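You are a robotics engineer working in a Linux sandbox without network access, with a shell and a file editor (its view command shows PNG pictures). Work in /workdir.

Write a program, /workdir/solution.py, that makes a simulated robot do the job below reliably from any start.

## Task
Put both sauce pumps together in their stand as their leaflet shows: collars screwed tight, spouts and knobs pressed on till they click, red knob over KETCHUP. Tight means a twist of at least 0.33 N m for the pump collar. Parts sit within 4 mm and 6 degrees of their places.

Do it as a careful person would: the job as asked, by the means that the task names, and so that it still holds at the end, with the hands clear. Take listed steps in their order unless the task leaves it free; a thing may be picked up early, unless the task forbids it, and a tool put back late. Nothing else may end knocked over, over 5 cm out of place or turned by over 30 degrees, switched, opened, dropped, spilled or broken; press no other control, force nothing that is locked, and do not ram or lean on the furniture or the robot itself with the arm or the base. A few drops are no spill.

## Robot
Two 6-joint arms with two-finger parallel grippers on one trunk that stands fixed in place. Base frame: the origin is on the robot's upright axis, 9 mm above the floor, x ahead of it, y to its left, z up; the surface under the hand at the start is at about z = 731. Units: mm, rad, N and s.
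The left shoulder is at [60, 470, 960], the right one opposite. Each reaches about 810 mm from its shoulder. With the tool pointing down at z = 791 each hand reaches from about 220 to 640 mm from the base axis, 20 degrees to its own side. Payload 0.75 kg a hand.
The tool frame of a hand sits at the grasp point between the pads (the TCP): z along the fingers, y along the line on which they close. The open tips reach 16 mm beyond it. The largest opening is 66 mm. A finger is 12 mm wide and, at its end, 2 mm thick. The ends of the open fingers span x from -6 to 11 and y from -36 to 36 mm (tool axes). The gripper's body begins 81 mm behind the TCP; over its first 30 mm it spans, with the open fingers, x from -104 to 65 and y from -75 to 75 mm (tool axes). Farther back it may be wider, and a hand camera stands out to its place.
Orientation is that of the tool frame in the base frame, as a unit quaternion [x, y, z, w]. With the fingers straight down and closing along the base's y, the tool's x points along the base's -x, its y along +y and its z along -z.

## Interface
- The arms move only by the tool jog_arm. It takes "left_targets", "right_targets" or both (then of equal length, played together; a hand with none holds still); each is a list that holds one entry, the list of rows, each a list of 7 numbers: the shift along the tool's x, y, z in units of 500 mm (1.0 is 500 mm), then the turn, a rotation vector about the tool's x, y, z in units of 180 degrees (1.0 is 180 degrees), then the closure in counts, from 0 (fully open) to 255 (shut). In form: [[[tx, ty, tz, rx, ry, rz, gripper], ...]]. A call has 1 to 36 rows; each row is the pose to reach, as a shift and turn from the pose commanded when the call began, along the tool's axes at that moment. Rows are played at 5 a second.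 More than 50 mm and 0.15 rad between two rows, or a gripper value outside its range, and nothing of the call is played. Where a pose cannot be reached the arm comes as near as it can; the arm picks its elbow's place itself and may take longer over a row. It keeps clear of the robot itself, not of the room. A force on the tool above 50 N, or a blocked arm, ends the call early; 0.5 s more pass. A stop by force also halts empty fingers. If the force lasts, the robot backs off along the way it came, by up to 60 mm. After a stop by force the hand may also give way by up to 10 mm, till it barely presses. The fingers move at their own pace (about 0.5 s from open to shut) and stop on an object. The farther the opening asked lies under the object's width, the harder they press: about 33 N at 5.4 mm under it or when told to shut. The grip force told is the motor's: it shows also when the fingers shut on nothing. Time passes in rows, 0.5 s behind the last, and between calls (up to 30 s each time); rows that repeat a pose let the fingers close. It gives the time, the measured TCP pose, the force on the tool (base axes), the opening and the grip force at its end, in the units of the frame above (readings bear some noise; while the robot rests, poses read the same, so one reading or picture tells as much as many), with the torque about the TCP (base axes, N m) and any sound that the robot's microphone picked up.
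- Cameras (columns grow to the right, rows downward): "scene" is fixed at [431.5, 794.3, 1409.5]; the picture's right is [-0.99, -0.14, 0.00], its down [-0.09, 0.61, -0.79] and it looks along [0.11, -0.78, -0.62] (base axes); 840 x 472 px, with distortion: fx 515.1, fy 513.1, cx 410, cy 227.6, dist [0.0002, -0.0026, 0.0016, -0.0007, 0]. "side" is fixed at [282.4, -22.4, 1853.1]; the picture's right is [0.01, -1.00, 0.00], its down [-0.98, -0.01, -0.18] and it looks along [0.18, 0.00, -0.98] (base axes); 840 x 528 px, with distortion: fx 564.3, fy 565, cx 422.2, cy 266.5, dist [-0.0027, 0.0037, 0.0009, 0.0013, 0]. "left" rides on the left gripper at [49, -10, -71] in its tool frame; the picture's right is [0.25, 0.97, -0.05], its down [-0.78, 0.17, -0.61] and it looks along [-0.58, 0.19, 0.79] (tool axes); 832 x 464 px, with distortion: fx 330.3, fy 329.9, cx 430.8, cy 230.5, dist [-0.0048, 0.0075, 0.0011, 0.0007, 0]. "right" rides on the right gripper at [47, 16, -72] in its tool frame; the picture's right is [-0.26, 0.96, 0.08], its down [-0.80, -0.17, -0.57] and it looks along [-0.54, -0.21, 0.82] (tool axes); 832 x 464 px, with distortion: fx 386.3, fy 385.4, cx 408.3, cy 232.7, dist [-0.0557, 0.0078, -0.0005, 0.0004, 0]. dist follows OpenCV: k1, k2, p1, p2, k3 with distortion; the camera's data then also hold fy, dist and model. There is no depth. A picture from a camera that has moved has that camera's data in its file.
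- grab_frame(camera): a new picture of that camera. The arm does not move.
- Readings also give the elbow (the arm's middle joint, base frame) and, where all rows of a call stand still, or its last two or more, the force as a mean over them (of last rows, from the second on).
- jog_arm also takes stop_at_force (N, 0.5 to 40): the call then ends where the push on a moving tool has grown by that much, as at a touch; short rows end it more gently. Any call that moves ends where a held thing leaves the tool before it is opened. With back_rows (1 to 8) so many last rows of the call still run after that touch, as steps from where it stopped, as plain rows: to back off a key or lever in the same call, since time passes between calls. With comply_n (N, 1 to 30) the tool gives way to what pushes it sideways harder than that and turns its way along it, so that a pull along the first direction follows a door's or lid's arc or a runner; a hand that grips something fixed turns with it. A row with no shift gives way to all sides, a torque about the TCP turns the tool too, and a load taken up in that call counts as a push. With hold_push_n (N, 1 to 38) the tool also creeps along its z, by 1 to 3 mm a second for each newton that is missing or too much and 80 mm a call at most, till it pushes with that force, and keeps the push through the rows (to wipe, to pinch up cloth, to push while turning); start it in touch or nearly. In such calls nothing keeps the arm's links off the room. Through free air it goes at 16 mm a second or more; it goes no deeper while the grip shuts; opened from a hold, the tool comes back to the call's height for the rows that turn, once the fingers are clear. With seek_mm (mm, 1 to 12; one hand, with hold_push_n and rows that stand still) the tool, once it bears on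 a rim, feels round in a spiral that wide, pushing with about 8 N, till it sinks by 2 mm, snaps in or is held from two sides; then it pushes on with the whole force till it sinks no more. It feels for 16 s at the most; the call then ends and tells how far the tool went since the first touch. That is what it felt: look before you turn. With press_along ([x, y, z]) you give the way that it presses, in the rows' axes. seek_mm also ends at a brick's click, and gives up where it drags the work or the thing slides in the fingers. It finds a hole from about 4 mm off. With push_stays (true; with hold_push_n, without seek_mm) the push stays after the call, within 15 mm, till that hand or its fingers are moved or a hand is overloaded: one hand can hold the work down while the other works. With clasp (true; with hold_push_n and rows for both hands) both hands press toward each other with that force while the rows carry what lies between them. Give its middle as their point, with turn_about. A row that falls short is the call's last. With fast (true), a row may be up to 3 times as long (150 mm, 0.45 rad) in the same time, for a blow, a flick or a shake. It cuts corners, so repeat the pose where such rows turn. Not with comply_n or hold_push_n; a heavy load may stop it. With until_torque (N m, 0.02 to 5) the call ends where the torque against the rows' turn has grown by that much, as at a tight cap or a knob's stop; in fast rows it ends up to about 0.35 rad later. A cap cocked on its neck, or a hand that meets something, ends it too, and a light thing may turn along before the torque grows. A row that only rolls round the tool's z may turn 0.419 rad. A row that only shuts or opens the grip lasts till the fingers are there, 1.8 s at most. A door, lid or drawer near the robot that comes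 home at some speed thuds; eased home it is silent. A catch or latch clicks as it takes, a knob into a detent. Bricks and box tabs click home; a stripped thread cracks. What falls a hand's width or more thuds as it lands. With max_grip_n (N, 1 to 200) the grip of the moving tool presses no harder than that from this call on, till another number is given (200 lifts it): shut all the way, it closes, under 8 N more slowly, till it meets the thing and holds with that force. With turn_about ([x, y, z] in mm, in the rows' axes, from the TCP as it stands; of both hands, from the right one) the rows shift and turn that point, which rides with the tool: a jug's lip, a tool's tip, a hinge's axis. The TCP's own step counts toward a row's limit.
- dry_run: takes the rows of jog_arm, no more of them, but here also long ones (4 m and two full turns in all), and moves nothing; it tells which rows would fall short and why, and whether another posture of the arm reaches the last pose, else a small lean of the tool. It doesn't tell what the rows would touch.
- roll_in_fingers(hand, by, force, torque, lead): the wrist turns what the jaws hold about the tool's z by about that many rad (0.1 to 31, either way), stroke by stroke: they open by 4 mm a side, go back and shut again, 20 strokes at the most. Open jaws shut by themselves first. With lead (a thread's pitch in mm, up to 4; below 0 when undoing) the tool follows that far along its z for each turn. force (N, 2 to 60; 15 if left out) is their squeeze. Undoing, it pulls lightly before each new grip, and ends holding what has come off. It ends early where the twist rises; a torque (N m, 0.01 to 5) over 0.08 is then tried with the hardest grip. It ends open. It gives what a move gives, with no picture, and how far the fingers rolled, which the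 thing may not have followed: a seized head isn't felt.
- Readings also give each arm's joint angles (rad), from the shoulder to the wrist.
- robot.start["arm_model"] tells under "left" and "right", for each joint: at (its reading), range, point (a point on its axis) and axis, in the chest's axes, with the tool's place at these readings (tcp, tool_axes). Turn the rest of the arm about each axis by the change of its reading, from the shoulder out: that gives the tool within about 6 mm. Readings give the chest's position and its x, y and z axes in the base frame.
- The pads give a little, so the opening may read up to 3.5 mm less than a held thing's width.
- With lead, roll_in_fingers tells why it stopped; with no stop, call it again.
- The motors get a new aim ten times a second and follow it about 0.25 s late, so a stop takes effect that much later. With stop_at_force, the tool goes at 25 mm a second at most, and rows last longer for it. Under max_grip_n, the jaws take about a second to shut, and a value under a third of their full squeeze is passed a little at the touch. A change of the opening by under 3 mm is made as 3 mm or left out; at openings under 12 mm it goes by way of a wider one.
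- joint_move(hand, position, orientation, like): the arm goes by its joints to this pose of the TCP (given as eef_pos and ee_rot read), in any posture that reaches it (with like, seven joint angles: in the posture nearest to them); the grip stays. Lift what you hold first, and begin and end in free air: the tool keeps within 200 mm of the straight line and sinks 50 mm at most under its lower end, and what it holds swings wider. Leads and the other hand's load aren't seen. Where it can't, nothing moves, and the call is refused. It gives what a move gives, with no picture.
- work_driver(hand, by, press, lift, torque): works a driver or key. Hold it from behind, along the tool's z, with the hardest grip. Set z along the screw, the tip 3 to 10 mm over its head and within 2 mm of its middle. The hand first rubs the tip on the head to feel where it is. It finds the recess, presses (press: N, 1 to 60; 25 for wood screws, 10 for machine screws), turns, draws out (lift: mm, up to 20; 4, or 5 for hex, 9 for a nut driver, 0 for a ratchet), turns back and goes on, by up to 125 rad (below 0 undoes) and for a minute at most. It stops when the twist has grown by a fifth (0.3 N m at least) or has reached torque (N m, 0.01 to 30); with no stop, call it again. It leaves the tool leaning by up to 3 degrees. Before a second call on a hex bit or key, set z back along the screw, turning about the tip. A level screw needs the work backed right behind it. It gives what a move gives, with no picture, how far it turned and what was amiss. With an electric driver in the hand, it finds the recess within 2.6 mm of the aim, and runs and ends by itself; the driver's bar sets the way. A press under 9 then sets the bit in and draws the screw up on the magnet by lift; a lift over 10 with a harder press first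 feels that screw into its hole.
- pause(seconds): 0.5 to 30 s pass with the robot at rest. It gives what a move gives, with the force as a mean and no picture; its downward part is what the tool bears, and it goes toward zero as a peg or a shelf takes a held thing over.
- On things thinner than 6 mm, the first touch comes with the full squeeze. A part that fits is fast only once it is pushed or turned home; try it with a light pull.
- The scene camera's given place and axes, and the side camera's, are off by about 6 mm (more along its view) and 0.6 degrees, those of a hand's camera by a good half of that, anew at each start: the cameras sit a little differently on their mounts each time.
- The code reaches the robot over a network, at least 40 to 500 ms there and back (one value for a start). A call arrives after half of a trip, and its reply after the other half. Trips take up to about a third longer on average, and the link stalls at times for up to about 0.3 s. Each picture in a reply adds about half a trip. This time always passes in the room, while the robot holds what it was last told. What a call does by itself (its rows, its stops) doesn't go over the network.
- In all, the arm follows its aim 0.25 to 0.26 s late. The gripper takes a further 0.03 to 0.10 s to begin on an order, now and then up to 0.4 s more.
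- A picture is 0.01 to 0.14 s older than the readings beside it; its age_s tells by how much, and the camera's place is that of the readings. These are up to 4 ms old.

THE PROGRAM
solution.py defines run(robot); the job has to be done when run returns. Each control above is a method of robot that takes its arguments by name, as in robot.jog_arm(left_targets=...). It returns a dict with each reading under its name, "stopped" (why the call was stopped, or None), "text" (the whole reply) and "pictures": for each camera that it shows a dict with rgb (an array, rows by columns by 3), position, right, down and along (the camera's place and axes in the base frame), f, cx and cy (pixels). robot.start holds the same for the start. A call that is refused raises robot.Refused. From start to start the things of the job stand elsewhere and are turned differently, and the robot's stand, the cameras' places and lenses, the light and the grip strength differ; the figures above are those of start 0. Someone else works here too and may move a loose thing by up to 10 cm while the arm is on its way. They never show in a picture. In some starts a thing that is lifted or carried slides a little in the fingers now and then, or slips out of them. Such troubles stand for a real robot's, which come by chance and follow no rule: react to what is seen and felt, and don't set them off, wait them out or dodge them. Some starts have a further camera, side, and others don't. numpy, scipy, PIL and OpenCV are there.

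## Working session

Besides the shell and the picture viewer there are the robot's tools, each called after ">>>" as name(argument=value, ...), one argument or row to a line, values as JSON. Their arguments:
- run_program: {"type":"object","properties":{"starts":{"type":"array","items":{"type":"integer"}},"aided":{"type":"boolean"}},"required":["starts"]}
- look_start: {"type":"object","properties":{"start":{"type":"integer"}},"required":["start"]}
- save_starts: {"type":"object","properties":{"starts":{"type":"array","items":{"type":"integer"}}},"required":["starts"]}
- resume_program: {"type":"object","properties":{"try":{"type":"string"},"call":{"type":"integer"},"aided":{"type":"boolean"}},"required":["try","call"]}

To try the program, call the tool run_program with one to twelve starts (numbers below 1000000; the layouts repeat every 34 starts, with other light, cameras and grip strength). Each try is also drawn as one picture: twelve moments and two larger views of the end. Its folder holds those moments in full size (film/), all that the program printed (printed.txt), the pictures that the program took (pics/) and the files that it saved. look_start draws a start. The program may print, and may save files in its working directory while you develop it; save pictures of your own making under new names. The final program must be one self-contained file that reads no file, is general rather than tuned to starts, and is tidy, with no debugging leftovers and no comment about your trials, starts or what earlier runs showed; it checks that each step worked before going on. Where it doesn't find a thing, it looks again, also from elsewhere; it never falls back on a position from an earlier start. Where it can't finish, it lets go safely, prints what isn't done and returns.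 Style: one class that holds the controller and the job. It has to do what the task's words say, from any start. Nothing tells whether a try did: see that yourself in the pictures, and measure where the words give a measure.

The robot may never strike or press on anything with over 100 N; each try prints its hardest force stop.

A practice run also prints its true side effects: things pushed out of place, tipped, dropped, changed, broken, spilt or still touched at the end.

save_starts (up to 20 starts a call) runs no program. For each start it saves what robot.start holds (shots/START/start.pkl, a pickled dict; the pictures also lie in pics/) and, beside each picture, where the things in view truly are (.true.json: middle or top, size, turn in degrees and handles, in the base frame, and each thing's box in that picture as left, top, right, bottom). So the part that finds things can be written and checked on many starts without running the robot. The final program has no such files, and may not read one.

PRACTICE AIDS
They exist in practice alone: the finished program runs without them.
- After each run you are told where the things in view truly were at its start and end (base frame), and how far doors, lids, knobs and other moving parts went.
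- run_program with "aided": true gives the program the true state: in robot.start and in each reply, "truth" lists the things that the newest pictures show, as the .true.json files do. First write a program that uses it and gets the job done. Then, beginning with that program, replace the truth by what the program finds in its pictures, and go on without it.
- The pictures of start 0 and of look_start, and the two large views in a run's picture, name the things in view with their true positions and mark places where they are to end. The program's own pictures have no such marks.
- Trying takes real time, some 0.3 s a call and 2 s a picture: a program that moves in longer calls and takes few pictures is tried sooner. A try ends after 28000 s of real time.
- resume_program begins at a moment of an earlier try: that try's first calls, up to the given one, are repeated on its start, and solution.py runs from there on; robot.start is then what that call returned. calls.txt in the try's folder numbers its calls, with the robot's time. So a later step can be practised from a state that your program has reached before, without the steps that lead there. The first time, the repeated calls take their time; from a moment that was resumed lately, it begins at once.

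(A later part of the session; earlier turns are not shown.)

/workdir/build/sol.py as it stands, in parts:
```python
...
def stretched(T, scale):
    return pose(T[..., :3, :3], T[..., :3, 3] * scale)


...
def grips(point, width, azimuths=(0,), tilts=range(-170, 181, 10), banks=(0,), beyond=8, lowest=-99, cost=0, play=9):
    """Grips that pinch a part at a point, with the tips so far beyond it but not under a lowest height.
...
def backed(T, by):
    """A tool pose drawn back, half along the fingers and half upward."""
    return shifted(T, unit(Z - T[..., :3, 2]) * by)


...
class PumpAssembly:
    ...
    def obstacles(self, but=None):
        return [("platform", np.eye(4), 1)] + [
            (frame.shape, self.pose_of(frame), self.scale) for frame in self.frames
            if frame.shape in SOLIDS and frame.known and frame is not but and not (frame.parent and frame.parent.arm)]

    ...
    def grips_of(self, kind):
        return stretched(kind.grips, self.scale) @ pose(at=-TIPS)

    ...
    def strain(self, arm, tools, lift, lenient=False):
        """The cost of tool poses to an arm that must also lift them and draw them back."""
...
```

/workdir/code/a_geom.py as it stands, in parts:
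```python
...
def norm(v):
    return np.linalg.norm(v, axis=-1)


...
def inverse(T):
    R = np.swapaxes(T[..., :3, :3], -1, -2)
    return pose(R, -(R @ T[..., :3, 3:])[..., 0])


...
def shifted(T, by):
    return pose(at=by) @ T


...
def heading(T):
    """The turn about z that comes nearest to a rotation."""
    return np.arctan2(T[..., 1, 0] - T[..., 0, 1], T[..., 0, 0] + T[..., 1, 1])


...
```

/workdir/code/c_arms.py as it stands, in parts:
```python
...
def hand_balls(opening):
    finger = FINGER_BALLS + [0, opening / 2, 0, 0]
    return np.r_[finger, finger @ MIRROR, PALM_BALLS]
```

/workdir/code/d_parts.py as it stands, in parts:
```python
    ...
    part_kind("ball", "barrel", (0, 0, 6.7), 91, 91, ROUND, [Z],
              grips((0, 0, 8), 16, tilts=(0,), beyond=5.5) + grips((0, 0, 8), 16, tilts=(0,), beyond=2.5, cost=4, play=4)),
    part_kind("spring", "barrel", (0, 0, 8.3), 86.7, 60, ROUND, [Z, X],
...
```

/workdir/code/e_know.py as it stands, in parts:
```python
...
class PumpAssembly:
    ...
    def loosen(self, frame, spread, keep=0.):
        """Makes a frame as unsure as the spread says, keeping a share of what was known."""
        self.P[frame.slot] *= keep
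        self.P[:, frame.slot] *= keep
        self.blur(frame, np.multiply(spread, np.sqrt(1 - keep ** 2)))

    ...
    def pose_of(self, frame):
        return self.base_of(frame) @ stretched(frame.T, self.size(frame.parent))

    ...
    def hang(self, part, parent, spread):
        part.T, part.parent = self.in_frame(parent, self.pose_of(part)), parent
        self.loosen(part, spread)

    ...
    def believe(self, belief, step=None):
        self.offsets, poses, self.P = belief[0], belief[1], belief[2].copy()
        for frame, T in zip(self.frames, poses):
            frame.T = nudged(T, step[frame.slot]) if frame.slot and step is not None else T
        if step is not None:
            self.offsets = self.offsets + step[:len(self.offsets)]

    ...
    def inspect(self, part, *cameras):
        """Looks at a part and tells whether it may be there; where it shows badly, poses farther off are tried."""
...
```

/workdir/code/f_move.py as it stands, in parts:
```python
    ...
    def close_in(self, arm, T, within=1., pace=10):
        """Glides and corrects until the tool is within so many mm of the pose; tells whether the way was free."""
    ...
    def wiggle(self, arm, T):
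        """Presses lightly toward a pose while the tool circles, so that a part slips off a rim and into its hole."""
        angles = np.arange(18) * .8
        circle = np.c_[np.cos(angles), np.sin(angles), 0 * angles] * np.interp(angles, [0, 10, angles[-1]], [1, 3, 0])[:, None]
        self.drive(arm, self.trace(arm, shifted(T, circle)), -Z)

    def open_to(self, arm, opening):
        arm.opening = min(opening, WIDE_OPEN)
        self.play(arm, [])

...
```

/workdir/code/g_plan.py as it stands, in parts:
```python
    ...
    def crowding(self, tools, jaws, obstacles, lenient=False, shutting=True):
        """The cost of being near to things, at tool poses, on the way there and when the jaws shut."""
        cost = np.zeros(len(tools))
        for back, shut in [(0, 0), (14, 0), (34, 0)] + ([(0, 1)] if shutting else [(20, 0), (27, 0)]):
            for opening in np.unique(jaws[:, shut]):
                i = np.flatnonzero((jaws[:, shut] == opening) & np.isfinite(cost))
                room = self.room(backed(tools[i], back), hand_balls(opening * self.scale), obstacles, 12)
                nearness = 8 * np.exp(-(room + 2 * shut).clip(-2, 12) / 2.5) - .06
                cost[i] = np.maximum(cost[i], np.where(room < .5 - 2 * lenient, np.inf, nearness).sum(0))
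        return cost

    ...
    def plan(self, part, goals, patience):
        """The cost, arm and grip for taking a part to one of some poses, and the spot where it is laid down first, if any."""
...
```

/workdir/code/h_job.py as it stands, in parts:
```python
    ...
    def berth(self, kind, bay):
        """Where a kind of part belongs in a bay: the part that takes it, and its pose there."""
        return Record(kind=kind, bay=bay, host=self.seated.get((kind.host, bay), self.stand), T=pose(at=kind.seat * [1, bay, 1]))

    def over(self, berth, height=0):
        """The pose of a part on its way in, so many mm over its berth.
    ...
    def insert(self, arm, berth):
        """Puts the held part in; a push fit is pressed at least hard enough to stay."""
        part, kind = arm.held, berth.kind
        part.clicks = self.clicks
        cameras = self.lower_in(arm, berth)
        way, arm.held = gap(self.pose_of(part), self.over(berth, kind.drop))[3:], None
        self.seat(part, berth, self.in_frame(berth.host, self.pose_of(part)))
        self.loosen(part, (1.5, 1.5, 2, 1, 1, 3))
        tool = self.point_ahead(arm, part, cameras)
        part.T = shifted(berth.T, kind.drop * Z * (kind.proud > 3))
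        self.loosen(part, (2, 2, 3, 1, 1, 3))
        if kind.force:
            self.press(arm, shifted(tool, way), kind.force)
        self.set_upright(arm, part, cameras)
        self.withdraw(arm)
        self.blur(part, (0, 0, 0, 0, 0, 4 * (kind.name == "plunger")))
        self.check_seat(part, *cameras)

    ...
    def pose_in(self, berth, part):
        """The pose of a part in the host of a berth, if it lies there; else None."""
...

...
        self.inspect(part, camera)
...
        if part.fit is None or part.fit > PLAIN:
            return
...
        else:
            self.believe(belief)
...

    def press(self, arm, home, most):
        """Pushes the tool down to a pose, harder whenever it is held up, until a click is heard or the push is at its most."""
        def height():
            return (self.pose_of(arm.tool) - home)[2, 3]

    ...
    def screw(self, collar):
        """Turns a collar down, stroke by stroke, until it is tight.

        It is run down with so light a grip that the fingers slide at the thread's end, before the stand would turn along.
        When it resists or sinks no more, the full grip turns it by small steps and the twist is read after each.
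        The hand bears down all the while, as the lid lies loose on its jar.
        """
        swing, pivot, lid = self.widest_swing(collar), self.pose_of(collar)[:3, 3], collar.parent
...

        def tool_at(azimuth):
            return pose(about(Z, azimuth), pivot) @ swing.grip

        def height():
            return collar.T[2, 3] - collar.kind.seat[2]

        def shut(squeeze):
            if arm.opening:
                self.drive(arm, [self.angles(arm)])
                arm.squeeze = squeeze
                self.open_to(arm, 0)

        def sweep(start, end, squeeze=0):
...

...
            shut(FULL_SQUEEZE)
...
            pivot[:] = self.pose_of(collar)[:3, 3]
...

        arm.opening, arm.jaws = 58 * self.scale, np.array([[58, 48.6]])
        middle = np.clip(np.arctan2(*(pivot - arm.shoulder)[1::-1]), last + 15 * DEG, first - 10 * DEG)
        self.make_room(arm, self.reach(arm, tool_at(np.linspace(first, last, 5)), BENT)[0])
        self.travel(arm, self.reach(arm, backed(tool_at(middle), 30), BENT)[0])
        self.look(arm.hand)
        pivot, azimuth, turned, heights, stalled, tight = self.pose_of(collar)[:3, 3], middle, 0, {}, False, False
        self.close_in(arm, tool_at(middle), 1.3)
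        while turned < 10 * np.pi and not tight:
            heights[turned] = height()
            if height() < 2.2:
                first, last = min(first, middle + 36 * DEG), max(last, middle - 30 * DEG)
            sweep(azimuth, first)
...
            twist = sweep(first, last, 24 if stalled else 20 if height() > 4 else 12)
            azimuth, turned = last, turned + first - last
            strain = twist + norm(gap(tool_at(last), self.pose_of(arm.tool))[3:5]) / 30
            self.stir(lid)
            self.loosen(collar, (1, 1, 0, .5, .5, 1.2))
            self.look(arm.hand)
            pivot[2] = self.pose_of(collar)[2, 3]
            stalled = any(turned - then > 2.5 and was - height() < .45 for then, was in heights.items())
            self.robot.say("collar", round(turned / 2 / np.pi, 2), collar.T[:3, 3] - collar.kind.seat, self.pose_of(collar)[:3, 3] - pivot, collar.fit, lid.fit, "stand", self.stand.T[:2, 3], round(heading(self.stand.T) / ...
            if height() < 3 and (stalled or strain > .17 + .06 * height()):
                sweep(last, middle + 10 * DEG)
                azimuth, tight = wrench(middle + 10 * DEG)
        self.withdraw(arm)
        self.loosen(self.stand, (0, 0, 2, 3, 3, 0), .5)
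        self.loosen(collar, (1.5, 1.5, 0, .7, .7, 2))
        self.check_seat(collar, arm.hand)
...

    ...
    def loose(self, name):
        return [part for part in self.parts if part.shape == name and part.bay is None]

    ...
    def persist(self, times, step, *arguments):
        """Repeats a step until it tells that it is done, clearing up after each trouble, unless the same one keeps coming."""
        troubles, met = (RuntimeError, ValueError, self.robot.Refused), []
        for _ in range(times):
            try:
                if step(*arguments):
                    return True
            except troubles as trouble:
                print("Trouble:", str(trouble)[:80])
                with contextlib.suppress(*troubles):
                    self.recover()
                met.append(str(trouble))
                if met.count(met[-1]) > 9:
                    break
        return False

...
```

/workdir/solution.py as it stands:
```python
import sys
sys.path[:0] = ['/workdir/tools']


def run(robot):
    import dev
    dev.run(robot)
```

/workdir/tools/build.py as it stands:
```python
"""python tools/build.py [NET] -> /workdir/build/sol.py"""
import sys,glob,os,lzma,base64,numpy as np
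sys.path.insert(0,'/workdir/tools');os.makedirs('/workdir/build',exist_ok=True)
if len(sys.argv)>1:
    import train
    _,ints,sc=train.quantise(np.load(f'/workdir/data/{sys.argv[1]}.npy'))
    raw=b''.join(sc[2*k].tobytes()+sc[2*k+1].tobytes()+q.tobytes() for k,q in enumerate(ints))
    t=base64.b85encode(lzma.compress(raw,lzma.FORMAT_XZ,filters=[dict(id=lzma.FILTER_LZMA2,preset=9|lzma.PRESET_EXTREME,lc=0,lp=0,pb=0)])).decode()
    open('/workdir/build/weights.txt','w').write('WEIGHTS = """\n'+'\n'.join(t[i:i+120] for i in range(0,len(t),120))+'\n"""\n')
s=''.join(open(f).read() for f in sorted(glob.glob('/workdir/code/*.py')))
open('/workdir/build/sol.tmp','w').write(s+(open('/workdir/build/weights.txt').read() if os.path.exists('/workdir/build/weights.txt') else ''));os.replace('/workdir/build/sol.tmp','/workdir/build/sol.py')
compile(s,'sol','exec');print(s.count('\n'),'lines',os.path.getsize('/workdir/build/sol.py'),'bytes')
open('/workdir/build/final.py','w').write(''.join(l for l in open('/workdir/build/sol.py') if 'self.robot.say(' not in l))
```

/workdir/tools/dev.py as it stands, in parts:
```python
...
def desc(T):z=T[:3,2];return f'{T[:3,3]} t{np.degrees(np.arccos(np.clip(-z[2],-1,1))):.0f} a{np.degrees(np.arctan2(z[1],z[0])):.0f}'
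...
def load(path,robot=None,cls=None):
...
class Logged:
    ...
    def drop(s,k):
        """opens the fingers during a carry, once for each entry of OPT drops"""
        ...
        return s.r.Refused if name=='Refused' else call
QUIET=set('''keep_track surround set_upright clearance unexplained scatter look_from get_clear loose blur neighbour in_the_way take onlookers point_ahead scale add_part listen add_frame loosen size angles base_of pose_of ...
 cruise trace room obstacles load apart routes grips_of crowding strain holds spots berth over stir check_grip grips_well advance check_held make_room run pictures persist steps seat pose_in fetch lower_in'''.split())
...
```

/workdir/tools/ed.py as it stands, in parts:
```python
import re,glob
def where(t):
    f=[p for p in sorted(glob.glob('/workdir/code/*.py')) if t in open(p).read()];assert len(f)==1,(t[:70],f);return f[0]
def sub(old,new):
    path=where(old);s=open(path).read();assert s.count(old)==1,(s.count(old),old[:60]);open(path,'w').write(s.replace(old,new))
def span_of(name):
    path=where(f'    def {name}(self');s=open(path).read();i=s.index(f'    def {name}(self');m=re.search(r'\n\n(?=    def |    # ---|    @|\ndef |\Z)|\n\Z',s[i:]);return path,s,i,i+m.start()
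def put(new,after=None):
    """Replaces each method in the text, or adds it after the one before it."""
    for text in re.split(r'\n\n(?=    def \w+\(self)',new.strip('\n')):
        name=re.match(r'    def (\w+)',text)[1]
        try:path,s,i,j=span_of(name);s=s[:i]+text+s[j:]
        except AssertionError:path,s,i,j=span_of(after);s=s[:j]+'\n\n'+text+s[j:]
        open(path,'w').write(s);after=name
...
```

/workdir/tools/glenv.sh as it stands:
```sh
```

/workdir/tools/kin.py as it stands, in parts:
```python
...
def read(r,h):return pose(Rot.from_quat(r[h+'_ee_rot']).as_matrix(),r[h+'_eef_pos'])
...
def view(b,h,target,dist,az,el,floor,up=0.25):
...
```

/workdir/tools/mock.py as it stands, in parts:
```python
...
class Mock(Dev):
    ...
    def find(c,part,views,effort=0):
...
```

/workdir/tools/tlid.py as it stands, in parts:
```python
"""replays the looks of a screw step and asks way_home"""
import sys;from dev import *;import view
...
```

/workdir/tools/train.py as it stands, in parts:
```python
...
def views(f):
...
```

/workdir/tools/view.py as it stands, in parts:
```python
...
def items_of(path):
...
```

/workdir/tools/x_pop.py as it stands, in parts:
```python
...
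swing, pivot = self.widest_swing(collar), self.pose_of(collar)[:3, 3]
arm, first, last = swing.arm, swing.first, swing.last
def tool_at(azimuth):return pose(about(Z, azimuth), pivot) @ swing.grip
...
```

```bash
cd /workdir && . tools/env.sh; tr_ 034_215 608 700 150 | grep -v "open_to\|travel\|widest\|grip=" | cut -c1-135;  python - <<'EOF'
import view
last=None
for n,name,k,r in view.items_of('/workdir/runs/034_start215/calls.pkl'):
    t=[(t['centre'],t['yaw'],t['tilt']) for t in r.get('truth') or [] if 'lid' in t['name'] and t['centre'][1]<0]
    if t and t!=last and n>603:print(n,*t[0],end='; ');last=t
EOF
```

```text
608 glide R [582.7 -56.1 900.1] t35 a-1 err [0.4 -0.6 -2.4] [-0.2 0. 0.2] F [1.1 1.5 1.2] Mz 0.02 w 45.6
609 glide R [582.7 -56.1 900.1] t35 a-1 err [0.1 -1.6 -0.7] [-0.3 0.4 -0.4] F [-6.7 -8.7 -3.4] Mz -0.03 w 45.6
610 glide R [582.7 -56.1 894.1] t35 a-1 err [0.7 -0.1 1.1] [-0.3 0. 0.2] F [10. 10.5 -0.8] Mz 0.01 w 45.6
610 withdraw right
611 rise 1 [4.5 3.7 2.9]
612 glide R [571. -56. 934.] t35 a-1 err [0.6 0.2 1. ] [0.2 -0.2 -0.1] F [4.9 5.7 -2.8] Mz -0.01 w 55.6
612 X popped
612 real 1.7
612 put_in collar -1
612 real 1.7
612 screw collar#35
614 look R stand 0.43 lid27:0.03 col35:0.01
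615 glide R [579.5 -54.1 882.6] t35 a39 err [-0.8 -0.9 -1.3] [-0.1 0.2 -0. ] F [-9. -7.6 0.7] Mz -0.04 w 55.6
616 glide R [579.5 -54.1 882.6] t35 a39 err [-0.3 -0.3 -1.6] [-0.1 -0. -0.1] F [-8.4 -6.5 0.8] Mz -0.07 w 55.6
618 look R stand 0.29 lid27:0.05 plu34:0.00 col35:0.02 col36:0.55
618 refit lid#27 0.82 [567.4 -51.6 845.2] tilt 0.3 yaw -9.7
618 pose_in lid [-0.2 0.2 -13.9 3.6 1.5 7. ] 0.8229166666666666
622 glide R [579.7 -54.4 886.2] t35 a45 err [0.6 -1.5 -0.7] [-0.1 0.2 -0.5] F [-10.6 -7.8 -0.1] Mz -0.04 w 45.6
623 glide R [579.7 -54.4 886.2] t35 a45 err [0.2 -1. -0.4] [0. 0.1 -0.2] F [6.7 5.5 -1.9] Mz -0.01 w 45.6
623 wiggle R [579.7 -54.4 879.2] t35 a45
624 xx screw RuntimeError('the lid had ridden up on its jar')
624 recover
624 withdraw right
625 rise 1 [3.8 3. 2.3]
626 glide R [569.9 -64. 920. ] t35 a45 err [-0.9 1.2 -2.7] [-0.4 0.1 0.5] F [9.1 6.6 -1.4] Mz 0.05 w 55.4
626 real 3.1
626 screw collar#35
628 look R stand 0.66 lid27:0.30 plu34:0.29 col35:0.56
629 glide R [582.7 -55. 888.8] t35 a38 err [-0.4 -1.7 0. ] [-0.1 -0.1 -0. ] F [-8. -8.2 0.4] Mz 0.04 w 55.4
630 glide R [582.7 -55. 888.8] t35 a38 err [-0.7 0.8 -0.3] [0.3 0.4 0.1] F [-8.7 -7.6 -0.5] Mz -0.06 w 55.4
632 look R stand 0.62 lid27:0.53 plu33:0.38 col35:0.70
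632 pose_in lid [-0.6 -0.7 -13.9 3.2 2.5 6.9] 0.5252525252525253
636 glide R [581.7 -53. 889.8] t35 a47 err [0.3 0.8 0.2] [-0.1 -0. -0.2] F [-3.1 -1.8 0.1] Mz -0.08 w 45.6
636 wiggle R [581.7 -53. 882.8] t35 a47
637 xx screw RuntimeError('the lid had ridden up on its jar')
637 recover
637 withdraw right
638 rise 1 [5.4 4.6 4. ]
639 glide R [572.9 -62.6 927.5] t35 a47 err [-1.3 0.1 -2.3] [-0.1 0.1 0.1] F [7.1 6.3 -1. ] Mz 0.01 w 55.3
639 real 4.1
639 screw collar#35
641 look R stand 0.57 lid27:0.21 col35:0.16
642 glide R [582.7 -54.2 888.4] t35 a38 err [-0.4 0.3 0. ] [0.1 -0.1 -0.1] F [-8.3 -8.1 1.4] Mz 0.06 w 55.3
644 look R stand 0.38 lid27:0.10 plu33:0.52 plu34:0.08 col35:0.40
644 refit lid#27 0.88 [567.2 -49.2 844.4] tilt 2.7 yaw -1.6
644 pose_in lid [2.2 -1.6 -5.9 3.3 4.2 6.2] 0.8773584905660378
648 glide R [582.3 -54.3 885.8] t32 a40 err [-1.3 0.7 -1.3] [0.1 0.3 0.1] F [-9.7 -7.6 -0.2] Mz -0.07 w 44.5
649 glide R [582.3 -54.3 885.8] t32 a40 err [-0.5 -0.2 0.4] [-0.4 0.2 0.1] F [-5.5 -4.3 -1.3] Mz 0.04 w 44.5
649 wiggle R [582.3 -54.3 878.8] t32 a40
650 xx screw RuntimeError('the lid had ridden up on its jar')
650 recover
650 withdraw right
651 rise 1 [6.8 6.1 5.5]
652 glide R [572.7 -60.1 923.7] t32 a40 err [-0.3 0.3 -2.2] [0.1 0.1 0.1] F [10.8 8.5 -0.7] Mz -0.03 w 55.6
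652 real 5.1
652 screw collar#35
654 look R stand 0.60 plu34:0.45 col35:0.13
655 glide R [582.2 -52.5 888.1] t40 a39 err [-0.8 0.5 -0.2] [-0.1 -0.1 -0.3] F [-8.4 -5.7 0.4] Mz -0.07 w 55.6
659 sweep -84 20 0 0.17 [-4.9 -7.7 5.7] 44.9 [0.1 1. -0.9 -0.4]
660 look R stand 0.87 col35:0.97
660 collar 0.23 [-0.4 -0.1 8.2] [-1.1 -0.4 0. ] 0.9736842105263158 0.8604651162790697 stand [0.6 0. ] -0.1
664 sweep -84 20 0 0.09 [-7.6 -8.6 6.4] 45.2 [-0.5 1.4 -1.3 -1.1]
665 look R stand 0.84 col35:0.92
665 collar 0.47 [-0. 0.4 7.2] [-1.5 -1.1 0. ] 0.9240506329113924 0.8172043010752689 stand [0.8 -0. ] -0.5
669 sweep -84 20 0 0.12 [-7.4 -8.1 6.2] 46.1 [-0.1 1.9 -1.5 -1.3]
670 look R stand 0.77 lid27:0.60 col35:0.96
670 collar 0.7 [0.3 0.6 6.2] [-1.2 -0.8 0. ] 0.9625 0.5979381443298969 stand [0.9 -0.1] -0.3
674 sweep -84 20 0 0.1 [-7.1 -8.4 6.7] 46.2 [-0. 1.6 -0.9 0.1]
675 look R stand 0.88 col35:0.89
675 collar 0.93 [0.1 0.3 6.2] [0.2 -0.1 0. ] 0.8875 0.9333333333333333 stand [1.1 -0.4] 0.2
679 sweep -84 20 0 0.11 [-7.9 -9. 7.6] 45.1 [-0.5 2.3 -2.8 0.5]
680 look R stand 0.89 col35:0.97
680 collar 1.17 [0.1 0.5 5.5] [-1.4 -1.4 0. ] 0.9746835443037974 0.9111111111111111 stand [0.8 -0.5] -0.2
683 dev limit
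604 [565.0, -53.0, 851.0] -87.0 0; 605 [562.0, -55.0, 853.0] -86.0 0; 606 [568.0, -54.0, 859.0] -100.0 1; 607 [571.0, -52.0, 870.0] -101.0 2; 608 [569.0, -53.0, 860.0] -101.0 1; 609 [569.0, -53.0, 862.0] -101.0 1; 610 [569.0, -52.0, 858.0] -100.0 1; 611 [570.0, -52.0, 857.0] -100.0 0; 617 [569.0, -51.0, 857.0] -99.0 0; 621 [571.0, -50.0, 857.0] -99.0 0; 622 [568.0, -50.0, 857.0] -96.0 0; 623 [568.0, -50.0, 857.0] -95.0 1; 624 [569.0, -48.0, 857.0] -95.0 0; 635 [570.0, -50.0, 857.0] -95.0 0; 636 [567.0, -49.0, 857.0] -90.0 1; 637 [568.0, -48.0, 856.0] -91.0 3; 638 [568.0, -48.0, 856.0] -91.0 5; 647 [570.0, -50.0, 857.0] -92.0 5; 648 [566.0, -52.0, 856.0] -90.0 2; 649 [566.0, -53.0, 858.0] -89.0 2; 650 [568.0, -51.0, 856.0] -90.0 3; 651 [568.0, -51.0, 856.0] -90.0 4; 658 [567.0, -50.0, 856.0] -90.0 4; 659 [568.0, -50.0, 856.0] -91.0 1; 661 [568.0, -50.0, 855.0] -90.0 4; 663 [567.0, -50.0, 855.0] -90.0 4; 664 [567.0, -50.0, 856.0] -90.0 2; 666 [568.0, -51.0, 855.0] -90.0 4; 668 [567.0, -51.0, 855.0] -90.0 4; 669 [568.0, -50.0, 855.0] -90.0 3; 671 [568.0, -51.0, 855.0] -89.0 4; 673 [569.0, -49.0, 856.0] -89.0 4; 674 [569.0, -50.0, 856.0] -90.0 2; 676 [569.0, -50.0, 856.0] -90.0 4; 679 [567.0, -51.0, 856.0] -91.0 2; 681 [568.0, -50.0, 856.0] -90.0 4; 683 [569.0, -50.0, 856.0] -90.0 4; 
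```

```bash
cd /workdir && . tools/env.sh && python - <<'EOF'
from ed import *
sub('''            pivot[:] = self.pose_of(collar)[:3, 3]
            sweep(first, np.clip(middle - heading(move) / 2, last, first))
            shut(FULL_SQUEEZE)
            tool = move @ self.pose_of(arm.tool)
            self.close_in(arm, shifted(tool, (lid.kind.mouth + 1) * Z), 1.3, 5)
            self.wiggle(arm, tool)
            raise RuntimeError("the lid had ridden up on its jar")
''','''            move = self.over(berth) @ inverse(self.pose_of(lid))
            pivot[:], start = self.pose_of(collar)[:3, 3], np.clip(middle - heading(move) / 2, last, first)
            sweep(first, start)
            shut(FULL_SQUEEZE)
            tool, lid.T = move @ self.pose_of(arm.tool), berth.T
            self.loosen(lid, (2, 2, 3, 2, 2, 3))
            self.close_in(arm, shifted(tool, (lid.kind.mouth + 2) * Z), 1.3, 5)
            self.wiggle(arm, shifted(tool, -4 * Z))
            self.open_to(arm, 58 * self.scale)
            self.trace_up(lid, arm.hand)
            pivot[:] = self.pose_of(collar)[:3, 3]
            sweep(start + heading(move), first)
'''.replace('trace_up','keep_track'))
sub('def put_back(move):','def put_lid_back():')
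sub('''            move = self.way_home(lid, arm.hand)
            if move is not None:
                put_back(move)
''','''            if lid.fit is not None and lid.fit < PLAIN:
                self.keep_track(lid, arm.hand)
            if self.pose_in(berth, lid) is None:
                put_lid_back()
''')
sub('arm, first, last = swing.arm, swing.first, swing.last','arm, first, last, berth = swing.arm, swing.first, swing.last, self.berth(lid.kind, lid.bay)')
sub('''        collar.home = tight and height() < 3 and self.way_home(lid, arm.hand) is None''','''        collar.home = tight and height() < 3 and self.pose_in(berth, lid) is not None''')
drop('way_home')
put('''
    def keep_track(self, part, camera):
        """Looks at a seated part, and follows it if it plainly shows close by instead."""
        self.inspect(part, camera)
        host, was, belief = part.parent, self.pose_of(part), self.belief()
        if part.fit is None or part.fit > PLAIN:
            return
        if self.find(part, self.views[-1:]) > PLAIN and norm((self.pose_of(part) - was)[:3, 3]) < 45:
            self.hang(part, host, (2, 2, 2, 1, 1, 1))
        else:
            self.believe(belief)
            part.parent, part.known = host, True
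''', after='check_seat')
EOF
sed -i "s/'''way_home surround/'''keep_track surround/" tools/dev.py; python tools/build.py; echo '{"minutes":110,"patience":220}' > dev.json; (python tools/mock.py 5 0.0001 2>&1 | tail -4) & (mock_ 10 17 24) ; wait; python tools/mock.py 6 0.02 2>&1 | tail -3
```

```text
2267 lines 684467 bytes
alone:ball
Both pumps are put together.
calls 487 time 1286
plans | picks 22 hindr
10: Trouble: the ball cannot be reached  10 Trouble: the left arm does not reach that far Not done: ball, ball, spring, spring, plunger, plunger, collar, collar, knob, knob, spout, spout calls 198 time 489 plans ball:inf ball:inf ball:inf ball:inf ball:inf ball:in
17: lost knob OK calls 387 time 1009 plans spout:21 | picks 23 hindr 
24: lost spout  2 alone:spout OK calls 375 time 1009 plans spout:20 | picks 22 hindr 
Both pumps are put together.
calls 514 time 1380
plans spout:19 | picks 24 hindr
```

```bash
cd /workdir && . tools/env.sh && cat > /tmp/t2.py <<'EOF'
from dev import *
import sol
c=load('/workdir/runs/030_start214/state_0318_put_in.pkl')
b=[p for p in c.loose('ball')][0];kind=b.kind;arm=c.arms[0]
print(b.T[:3,3])
for off in(0,2,-2,3.5,-3.5):
  for beyond in(5.5,2.5):
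    rows=grips((off,0,8),16,tilts=(0,),beyond=beyond,play=4)
    H=Record(**dict(zip(("tips","jaws","costs"),map(np.array,zip(*rows)))))
    tools=(c.pose_of(b)@stretched(kind.likes,c.scale)@c.grips_of(H)[0])
    st=c.strain(arm,tools,35);i=np.flatnonzero(np.isfinite(st))
    room=np.min([c.room(backed(tools[i],k),hand_balls(24*c.scale),c.obstacles(b),12).min(0) for k in(0,14,34)]+[2+c.room(tools[i],hand_balls(16*c.scale),c.obstacles(b),12).min(0)],0)
    k=room.argmax();print(off,beyond,len(i),round(room[k],1),desc(tools[i][k]),tools[i][k][:3,1])
EOF
python /tmp/t2.py; grep -n "^FINGER_BALLS" -B12 -A6 code/c_arms.py | cut -c1-200
```

```text
[ -0.3 159.1  -0.3]
0 5.5 57 -1.0 [600.7 154.8 774.3] t10 a-45 [ 0.7  0.7 -0. ]
0 2.5 57 -0.7 [600.3 155.2 777.1] t10 a-45 [ 0.7  0.7 -0. ]
2 5.5 56 0.1 [602.  153.5 774.6] t10 a-45 [ 0.7  0.7 -0. ]
2 2.5 57 1.0 [601.7 153.9 777.5] t10 a-45 [ 0.7  0.7 -0. ]
-2 5.5 57 -1.9 [599.3 156.2 774. ] t10 a-45 [ 0.7  0.7 -0. ]
-2 2.5 57 -1.9 [599.  156.5 776.8] t10 a-45 [ 0.7  0.7 -0. ]
3.5 5.5 55 0.2 [603.  152.5 774.9] t10 a-45 [ 0.7  0.7 -0. ]
3.5 2.5 55 2.1 [602.7 152.9 777.7] t10 a-45 [ 0.7  0.7 -0. ]
-3.5 5.5 57 -3.0 [598.3 157.2 773.7] t10 a-45 [ 0.7  0.7 -0. ]
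-3.5 2.5 57 -2.8 [598.  157.5 776.5] t10 a-45 [ 0.7  0.7 -0. ]
87-
88-
89-def finger_balls():
90-    found, levels = [], [-64, -50, -39.5, 16.7]
91-    for z in (16.7, 14, 11, 7.5, 3.5, -1, -6, -12, -19, -27, -36, -46, -56, -66):
92-        spare = max(10 - z, 0) / 25
93-        x0, x1 = np.interp(z, levels, [-24, -27, -21.9, -1.8]), np.interp(z, levels, [26, 28, 19, 8.3])
94-        faces = np.interp(z, levels, [8.9, 7, 5.65, .16]), np.interp(z, levels, [24.6, 24.6, 24.6, 1.15])
95-        found += [(x, y, z + .109 * y, spare) for x in np.linspace(x0, x1, 3) for y in faces[z > 12:]]
96-    return np.array(found)
97-
98-
99:FINGER_BALLS = finger_balls()
100-PALM_BALLS = np.array(balls_in(-27, 27, -75, 75, -108, -80, 14) + balls_in(-104, -24, -23, 23, -145, -100, 20)
101-                      + balls_in(-30, 30, -32, 32, -230, -108, 27) + balls_in(27, 65, -24, 24, -111, -72, 10))
102-
103-
104-def hand_balls(opening):
105-    finger = FINGER_BALLS + [0, opening / 2, 0, 0]
```

```bash
cd /workdir && . tools/env.sh && python - <<'EOF'
from ed import *
sub('''              grips((0, 0, 8), 16, tilts=(0,), beyond=5.5) + grips((0, 0, 8), 16, tilts=(0,), beyond=2.5, cost=4, play=4)),''',
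'''              sum((grips((x, 0, 8), 16, tilts=(0,), beyond=2.5, cost=4 + x * x, play=4) for x in (0, 2.8, -2.8)),
                  grips((0, 0, 8), 16, tilts=(0,), beyond=5.5))),''')
sub('troubles, met = (RuntimeError, ValueError, self.robot.Refused), []','troubles, met = (RuntimeError, ValueError, IndexError, self.robot.Refused), []')
EOF
python tools/build.py; (mock_ 10 8 11 25 26 > /tmp/m1.txt) & mock_ 27 31 33 28 9; wait; cat /tmp/m1.txt; cat tools/build.py; cat code/z_end.py; head -30 build/final.py | cut -c1-160
```

```text
2268 lines 684535 bytes
27: lost ball spout spout alone:spout OK calls 373 time 984 plans spout:20 | picks 23 hindr 
31: lost spout  2 alone:ball alone:spout OK calls 376 time 987 plans spout:19 | picks 23 hindr 
33: lost spout  2 alone:spout OK calls 378 time 1003 plans spout:19 | picks 22 hindr 
28: lost spout OK calls 366 time 978 plans spout:16 | picks 21 hindr 
9: lost spout alone:spout OK calls 392 time 1031 plans spout:26 spout:20 | picks 24 hindr 
10: Trouble: the ball cannot be reached  10 Trouble: the left arm does not reach that far Not done: ball, ball, spring, spring, plunger, plunger, collar, collar, knob, knob, spout, spout calls 198 time 489 plans ball:inf ball:inf ball:inf ball:inf ball:inf ball:in
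8: alone:spout OK calls 389 time 1047 plans spout:21 | picks 23 hindr 
11: lost pan grate spout spout alone:spout OK calls 385 time 1022 plans pan:17 spout:20 | picks 23 hindr 
25: lost spout OK calls 351 time 920 plans | picks 20 hindr 
26: lost knob spout OK calls 362 time 978 plans | picks 22 hindr 
"""python tools/build.py [NET] -> /workdir/build/sol.py"""
import sys,glob,os,lzma,base64,numpy as np
sys.path.insert(0,'/workdir/tools');os.makedirs('/workdir/build',exist_ok=True)
if len(sys.argv)>1:
    import train
    _,ints,sc=train.quantise(np.load(f'/workdir/data/{sys.argv[1]}.npy'))
    raw=b''.join(sc[2*k].tobytes()+sc[2*k+1].tobytes()+q.tobytes() for k,q in enumerate(ints))
    t=base64.b85encode(lzma.compress(raw,lzma.FORMAT_XZ,filters=[dict(id=lzma.FILTER_LZMA2,preset=9|lzma.PRESET_EXTREME,lc=0,lp=0,pb=0)])).decode()
    open('/workdir/build/weights.txt','w').write('WEIGHTS = """\n'+'\n'.join(t[i:i+120] for i in range(0,len(t),120))+'\n"""\n')
s=''.join(open(f).read() for f in sorted(glob.glob('/workdir/code/*.py')))
open('/workdir/build/sol.tmp','w').write(s+(open('/workdir/build/weights.txt').read() if os.path.exists('/workdir/build/weights.txt') else ''));os.replace('/workdir/build/sol.tmp','/workdir/build/sol.py')
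compile(s,'sol','exec');print(s.count('\n'),'lines',os.path.getsize('/workdir/build/sol.py'),'bytes')
open('/workdir/build/final.py','w').write(''.join(l for l in open('/workdir/build/sol.py') if 'self.robot.say(' not in l))

def run(robot):
    PumpAssembly(robot).run()


"""Puts two sauce pumps together in their stand with a two-armed robot.

A small convolutional net names the piece of a part that each pixel shows. Meshes of the parts are fitted to
these maps, which gives the poses of the parts, of what is in the hands and of the hands themselves.
Lengths are in mm, angles in rad, and poses are 4 x 4 matrices.
"""
import base64
import contextlib
import io
import itertools
import lzma
from types import SimpleNamespace as Record

import cv2
import numpy as np
from scipy.spatial.transform import Rotation

# ---------------------------------------------------------------------------------------------------- poses

X, Y, Z = np.eye(3)
DEG = np.pi / 180


def norm(v):
    return np.linalg.norm(v, axis=-1)


def unit(v):
    return np.asarray(v, float) / (norm(v)[..., None] + 1e-12)
```

```bash
cd /workdir && . tools/env.sh && grep "find ball\|plan ball" /tmp/mock_start10/trace.txt | head -4 | cut -c1-140; cat > /tmp/t3.py <<'EOF'
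from dev import *
for path in ['/workdir/runs/030_start214/state_0318_put_in.pkl',glob.glob('/tmp/mock_start10/state*end.pkl')[-1]]:
    c=load(path)
    for b in c.loose('ball'):
        b.known=True;b.missed=[];b.shunned=0
        if b.T[1,3]<0:continue
        T=b.T.copy();print(T[:3,3],c.scale,c.landmarks[1].T[:2,3],c.pose_of(b)[:3,3])
        for d in(0,.5,1,1.5,2):
            b.T=shifted(T,np.array([.77,-.63,0])*d);print(d,round(c.plan(b,c.over(c.berth(b.kind,1),b.kind.drop)[None],4).cost,1),end='; ')
        print()
EOF
python /tmp/t3.py
```

```text
 123  339.0   plan ball#31 arr(1, 4, 4) 4 -> {cost=inf arm=left grip=0 spot=None} 
 123  339.0    plan ball#31 arr(1, 4, 4) 6 -> {cost=inf arm=left grip=0 spot=None} 
 126  352.4   plan ball#31 arr(1, 4, 4) 6 -> {cost=inf arm=left grip=0 spot=None} 
 126  352.4    plan ball#31 arr(1, 4, 4) 6 -> {cost=inf arm=left grip=0 spot=None} Traceback (most recent call last):
  File "/tmp/t3.py", line 2, in <module>
    for path in ['/workdir/runs/030_start214/state_0318_put_in.pkl',glob.glob('/tmp/mock_start10/state*end.pkl')[-1]]:
                                                                    ~~~~~~~~~~~~~~~~~~~~~~~~~~~~~~~~~~~~~~~~~~~~^^^^
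IndexError: list index out of range
```

```bash
cd /workdir && . tools/env.sh && tail -22 tools/mock.py | cut -c1-240; sed -i "s|,glob.glob('/tmp/mock_start10/state\*end.pkl')\[-1\]||" /tmp/t3.py; python /tmp/t3.py; grep -m2 "nudge ball" /tmp/mock_start10/trace.txt | cut -c1-100
```

```text
        if part.kind.name in('ball','spring') and part.bay:return 0
        c.hang(part,c.mat,np.zeros(6))
        if not part.known:part.T=first[part.number]
        part.known=True;part.fit=.8;return .8
    def drive(c,arm,path,push=None):
        F.q[arm.hand]=np.array(path[-1])-c.offsets[arm.slot];F.hard=bool(push is not None and c.most>40);return super().drive(arm,path,push)
def scene(n):
    k=view.items_of(f'/workdir/boot/shots_{n}/looks.pkl')[-1]
    c=PumpAssembly(Record(start=pickle.load(open(f'/workdir/shots/{n}/start.pkl','rb'))));st=[f for f in k['frames'] if f[0]=='stand'][0];c.mat.T=pose(about(Z,heading(st[1])),st[1][:3,3]);c.surveyed=True;c.offsets[0]=np.log(st[2]);c.ketchup
    for kind in KINDS.values():
        fs=[f for f in k['frames'] if f[0]==kind.name]
        for i,_ in enumerate(kind.bays):
            part=c.add_part(kind,np.zeros(6));part.known=True;part.red=i;lost+=[kind.name]*(i>=len(fs))
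            part.T=stretched(inverse(st[1])@fs[i][1],1/st[2]) if i<len(fs) else pose(at=(-230,len(c.parts)*60%500-250,-10))@kind.rests[0];c.lay(part,1)
    if lost:print('lost',*lost)
    save(c,'s.pkl');return 's.pkl'
R=Logged(F);c=load(sorted(glob.glob(d+'/state_*put_in.pkl'))[0] if '_' in sys.argv[1] else scene(sys.argv[1]),R,Mock);F.q={a.hand:a.q for a in c.arms};first={x.number:x.T for x in c.parts}
c.run();print('calls',R.n,'time',round(F.t))

import re
t=open('trace.txt').read()
print('plans',*[f'{a}:{float(b):.0f}' for a,b in re.findall(r'plan (\w+)#.*cost=(\S+)',t) if float(b)>16],'| picks',t.count(' pick left')+t.count(' pick right'),'hindr',*re.findall(r'hindrance (\w+)',t))
[ -0.3 159.1  -0.3] 0.9571793520259927 [0.4 0.6] [599.8 155.7 754.8]
0 inf; 0.5 inf; 1 inf; 1.5 24.5; 2 24.8; 
 126  352.4    nudge ball#31 ([607.8 151.2 763.3],[607.8 151.2 763.3],[607.8 151.2 763.3],[607.8 151
 133  368.2    nudge ball#31 ([607.8 151.2 763.3],[607.8 151.2 763.3],[607.8 151.2 763.3],[607.8 151
```

```bash
cd /workdir && . tools/env.sh && python - <<'EOF'
from ed import *
sub('''                room = self.room(backed(tools[i], back), hand_balls(opening * self.scale), obstacles, 12)
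                nearness = 8 * np.exp(-(room + 2 * shut).clip(-2, 12) / 2.5) - .06
''','''                room = self.room(backed(tools[i], back), hand_balls(opening * self.scale), obstacles, 12) + 2 * shut
                nearness = 8 * np.exp(-room.clip(-2, 12) / 2.5) - .06
''')
EOF
python tools/build.py; python /tmp/t3.py; (mock_ 10 30 > /tmp/m1.txt) & mock_ 0 13; wait; cat /tmp/m1.txt; python - <<'EOF'
for l in (8,11,24,25,26,27,31,33,10,12,21,28):print(l,[n for n in range(238,400) if n%34==l][:2],end='; ')
EOF
```

```text
2268 lines 684533 bytes
[ -0.3 159.1  -0.3] 0.9571793520259927 [0.4 0.6] [599.8 155.7 754.8]
0 24.2; 0.5 24.2; 1 22.5; 1.5 18.3; 2 18.0; 
0: lost spout OK calls 361 time 967 plans | picks 21 hindr 
13: lost collar collar spout spout alone:grate alone:spout OK calls 369 time 990 plans spout:20 | picks 22 hindr 
10: Trouble: the ball cannot be reached  10 Trouble: the left arm does not reach that far Not done: ball, ball, spring, spring, plunger, plunger, collar, collar, knob, knob, spout, spout calls 198 time 489 plans ball:inf ball:inf ball:inf ball:inf ball:inf ball:in
30: Traceback (most recent call last): File "/workdir/tools/mock.py", line 64, in <module> R=Logged(F);c=load(sorted(glob.glob(d+'/state_*put_in.pkl'))[0] if '_' in sys.argv[1] else scene(sys.argv[1]),R,Mock);F.q={a.hand:a.q for a in c.arms};first={x.number:x.T fo
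8 [246, 280]; 11 [249, 283]; 24 [262, 296]; 25 [263, 297]; 26 [264, 298]; 27 [265, 299]; 31 [269, 303]; 33 [271, 305]; 10 [248, 282]; 12 [250, 284]; 21 [259, 293]; 28 [266, 300]; 
```

```bash
cd /workdir && ls runs/030_start233 | grep -v state_; head -c 900 runs/030_start233/calls.txt; ls runs/030_start233/pics | head -8; ls runs/030_start233/pics | wc -l; df -h /workdir | tail -1; du -sh runs
```

```text
calls.pkl
calls.txt
code.py.txt
film
film.png
looks.pkl
pics
printed.txt
solution.py
trace.txt
1 0.9 s grab_frame
2 1.2 s grab_frame
3 1.5 s grab_frame
4 1.8 s grab_frame
5 7.9 s joint_move
6 10.6 s jog_arm
7 10.8 s grab_frame
8 13.8 s jog_arm
9 14.0 s grab_frame
10 16.9 s jog_arm
11 17.1 s grab_frame
12 19.8 s jog_arm
13 20.0 s grab_frame
14 21.4 s joint_move
15 24.3 s jog_arm
16 24.5 s grab_frame
17 27.4 s jog_arm
18 27.6 s grab_frame
19 30.5 s jog_arm
20 30.7 s grab_frame
21 33.5 s jog_arm
22 33.8 s grab_frame
23 60.5 s jog_arm
24 60.7 s grab_frame
25 62.9 s jog_arm
26 63.1 s grab_frame
27 65.0 s jog_arm
28 66.3 s jog_arm
29 68.2 s jog_arm
30 68.4 s grab_frame
31 75.1 s jog_arm
32 75.3 s grab_frame
33 77.1 s jog_arm
34 78.2 s jog_arm
35 79.3 s jog_arm
36 80.5 s jog_arm
37 80.7 s grab_frame
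38 82.6 s jog_arm
39 82.8 s grab_frame
40 84.4 s jog_arm
41 85.7 s jog_arm
42 87.6 s jog_arm
43 87.8 s grab_frame
44 91.2 s jog_arm
45 91.4 s grab_frame
46 94.9 s jog_arm
47 95.1 s grab_frame000_left.json
000_left.png
000_right.json
000_right.png
000_scene.json
000_scene.png
000_side.json
000_side.png
600
/dev/vda        252G   34G   48G  42% /
14G	runs
```

```bash
cd /workdir && . tools/env.sh && cp build/final.py solution.py && python -c "import ast;ast.parse(open('solution.py').read())" && grep -c "say(" solution.py; ls -la solution.py
```

```text
0
-rw-r--r-- 1 agent agent 683757 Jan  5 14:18 solution.py
```

>>> run_program(
  starts=[246,263],
)

```text
start 246: the program ran to its end; ended at 1617 s after 942 calls; force stops 0; side effects: none; picture: runs/035_start246/film.png
truly, at the start (base frame, mm): drip pan middle [491.0, 259.0, 757.0], turned 82.0 degrees; drip grate middle [412.0, -260.0, 758.0], turned 75.0 degrees; pump barrel middle [600.0, 181.0, 796.0], turned -38.0 degrees; valve ball middle [581.0, 292.0, 758.0], turned 122.0 degrees; pump spring middle [615.0, 302.0, 774.0], turned 69.0 degrees; pump plunger middle [570.0, 224.0, 785.0], turned -49.0 degrees; sauce jar middle [690.0, 157.0, 794.0], turned 102.0 degrees; pump lid middle [704.0, 271.0, 762.0], turned -172.0 degrees; pump barrel middle [439.0, -109.0, 796.0], turned 120.0 degrees; valve ball middle [479.0, -251.0, 758.0], turned -60.0 degrees; pump spring middle [521.0, -394.0, 774.0], turned -110.0 degrees; pump plunger middle [567.0, -224.0, 785.0], turned -50.0 degrees; sauce jar middle [656.0, -215.0, 794.0], turned -26.0 degrees; pump lid middle [638.0, -355.0, 762.0], turned 98.0 degrees; pump collar middle [544.0, 144.0, 763.0], turned -114.0 degrees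; pump spout middle [595.0, 337.0, 777.0], turned -95.0 degrees
truly, at the end (base frame, mm): drip pan middle [513.0, -14.0, 765.0], turned 85.0 degrees; drip grate middle [511.0, -14.0, 769.0], turned 85.0 degrees; pump barrel middle [623.0, 28.0, 828.0], turned 25.0 degrees; pump spring middle [623.0, 28.0, 814.0], turned -32.0 degrees; pump plunger middle [623.0, 27.0, 872.0], turned -78.0 degrees; sauce jar middle [606.0, 30.0, 802.0], turned 82.0 degrees; pump lid middle [606.0, 31.0, 852.0], turned -98.0 degrees; pump barrel middle [616.0, -74.0, 828.0], turned 56.0 degrees; valve ball middle [616.0, -74.0, 796.0], turned -35.0 degrees; pump spring middle [615.0, -74.0, 814.0], turned -145.0 degrees; pump plunger middle [616.0, -74.0, 872.0], turned -89.0 degrees; sauce jar middle [597.0, -72.0, 802.0], turned -97.0 degrees; pump lid middle [598.0, -72.0, 852.0], turned -97.0 degrees; pump collar middle [623.0, 28.0, 864.0], turned 34.0 degrees; pump spout middle [550.0, 38.0, 876.0], turned -96.0 degrees; red pump knob middle [624.0, 27.0, 908.0], turned 22.0 degrees
Trouble: the left arm was left short of its aim
Both pumps are put together.

start 263: the program ran to its end; ended at 2535 s after 1115 calls; force stops 0; side effects: none; picture: runs/035_start263/film.png
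truly, at the start (base frame, mm): drip pan middle [402.0, 279.0, 752.0], turned 94.0 degrees; drip grate middle [420.0, -250.0, 753.0], turned 86.0 degrees; pump barrel middle [530.0, 199.0, 792.0], turned -49.0 degrees; valve ball middle [426.0, 149.0, 753.0], turned -10.0 degrees; pump spring middle [499.0, 310.0, 770.0], turned -159.0 degrees; pump plunger middle [394.0, 9.0, 781.0], turned -137.0 degrees; sauce jar middle [622.0, 225.0, 790.0], turned -85.0 degrees; pump lid middle [590.0, 355.0, 758.0], turned -35.0 degrees; pump barrel middle [553.0, -145.0, 792.0], turned -65.0 degrees; valve ball middle [477.0, -117.0, 753.0], turned -65.0 degrees; pump spring middle [509.0, -276.0, 770.0], turned -48.0 degrees; pump plunger middle [471.0, -360.0, 781.0], turned 28.0 degrees; sauce jar middle [643.0, -173.0, 790.0], turned 121.0 degrees; pump lid middle [640.0, -306.0, 758.0], turned -52.0 degrees; pump collar middle [475.0, 213.0, 758.0], turned 43.0 degrees; pump spout middle [494.0, 394.0, 773.0], turned -86.0 degrees
truly, at the end (base frame, mm): drip pan middle [467.0, 21.0, 760.0], turned 93.0 degrees; drip grate middle [465.0, 20.0, 765.0], turned 93.0 degrees; pump plunger middle [574.0, 79.0, 871.0], turned -160.0 degrees; sauce jar middle [556.0, 80.0, 798.0], turned -89.0 degrees; pump lid middle [556.0, 80.0, 850.0], turned -91.0 degrees; pump plunger middle [580.0, -26.0, 872.0], turned 75.0 degrees; sauce jar middle [562.0, -26.0, 798.0], turned 90.0 degrees; pump lid middle [562.0, -26.0, 850.0], turned -91.0 degrees; pump collar middle [574.0, 80.0, 863.0], turned -119.0 degrees; pump spout middle [494.0, 394.0, 773.0], turned -85.0 degrees; red pump knob middle [523.0, -191.0, 760.0], turned -22.0 degrees; pump collar middle [579.0, -26.0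, 863.0], turned 49.0 degrees; pump spout middle [540.0, -361.0, 748.0], turned -138.0 degrees; yellow pump knob middle [478.0, -17.0, 788.0], turned 160.0 degrees
Trouble: the collar has moved
Trouble: the knob is not in its place
Trouble: the knob has slid in the grip
Trouble: the knob is not in its place
Trouble: the knob is not to be seen
Trouble: the knob is not to be seen
Trouble: the knob is not to be seen
Trouble: the knob is not to be seen
Trouble: the knob is not to be seen
Trouble: the knob is not to be seen
Trouble: the knob is not to be seen
Trouble: the knob is not to be seen
Trouble: the knob is not to be seen
Trouble: the knob is not to be seen
Not done: knob, knob, spout, spout
```

```bash
cd /workdir; ls runs/035_start263/pics/*.png | sed 's/.*\///;s/.png//' | tr '\n' ' ' | cut -c1800-4200
```

```text
ht 237_left 240_right 241_left 245_right 246_left 251_right 252_left 254_left 257_left 261_left 265_left 266_right 270_left 271_right 273_left 274_right 279_left 280_right 282_right 285_right 289_right 293_right 294_left 300_right 301_left 304_right 305_left 309_right 310_left 312_left 314_left 319_left 323_left 324_right 328_left 329_right 335_left 336_right 338_right 340_right 344_right 349_right 350_left 352_right 353_left 355_right 356_left 362_right 363_left 366_left 368_left 374_left 378_left 379_right 381_left 382_right 385_left 386_right 390_left 391_right 395_right 397_right 402_right 410_right 411_left 413_right 414_left 416_right 417_left 423_right 424_left 427_right 428_left 432_left 434_left 438_left 441_left 442_right 445_left 446_right 448_left 449_right 457_left 458_right 461_left 462_right 465_right 467_right 473_right 477_right 478_left 480_right 481_left 483_right 484_left 486_right 487_left 489_right 490_left 494_right 495_left 498_right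 505_right 510_right 515_right 520_right 526_right 531_right 536_right 541_right 547_right 552_right 557_right 562_right 568_right 573_right 578_right 583_right 589_right 594_right 610_right 612_left 614_left 617_left 621_left 625_left 626_right 628_left 629_right 631_left 632_right 635_left 636_right 638_left 639_right 643_left 644_right 648_left 654_left 659_left 664_left 669_left 675_left 680_left 685_left 690_left 696_left 701_left 706_left 711_left 722_left 737_left 740_left 742_left 746_left 749_left 750_right 754_left 755_right 757_left 758_right 763_left 764_right 765_scene 766_side 768_left 771_left 773_left 778_left 782_left 783_right 788_left 789_right 793_left 794_right 796_left 797_right 802_left 803_right 804_scene 805_side 808_left 810_right 813_left 815_left 817_left 819_left 821_left 823_left 825_right 827_right 829_right 831_right 833_right 835_right 838_right 840_right 843_left 844_scene 845_side 847_left 849_right 851_left 853_left 855_left 857_left 859_left 861_right 863_right 865_right 867_right 869_right 871_right 873_right 875_right 877_right 878_scene 879_side 881_left 883_right 885_right 888_left 890_left 892_left 894_left 896_left 898_right 900_right 902_right 904_right 906_right 908_right 910_right 912_right 916_left 917_scene 918_side 920_left 922_right 924_right 926_left 928_left 930_left 932_left 934_left 936_right 939_left 941_right 944_right 946_right 948_right 950_right 952
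```

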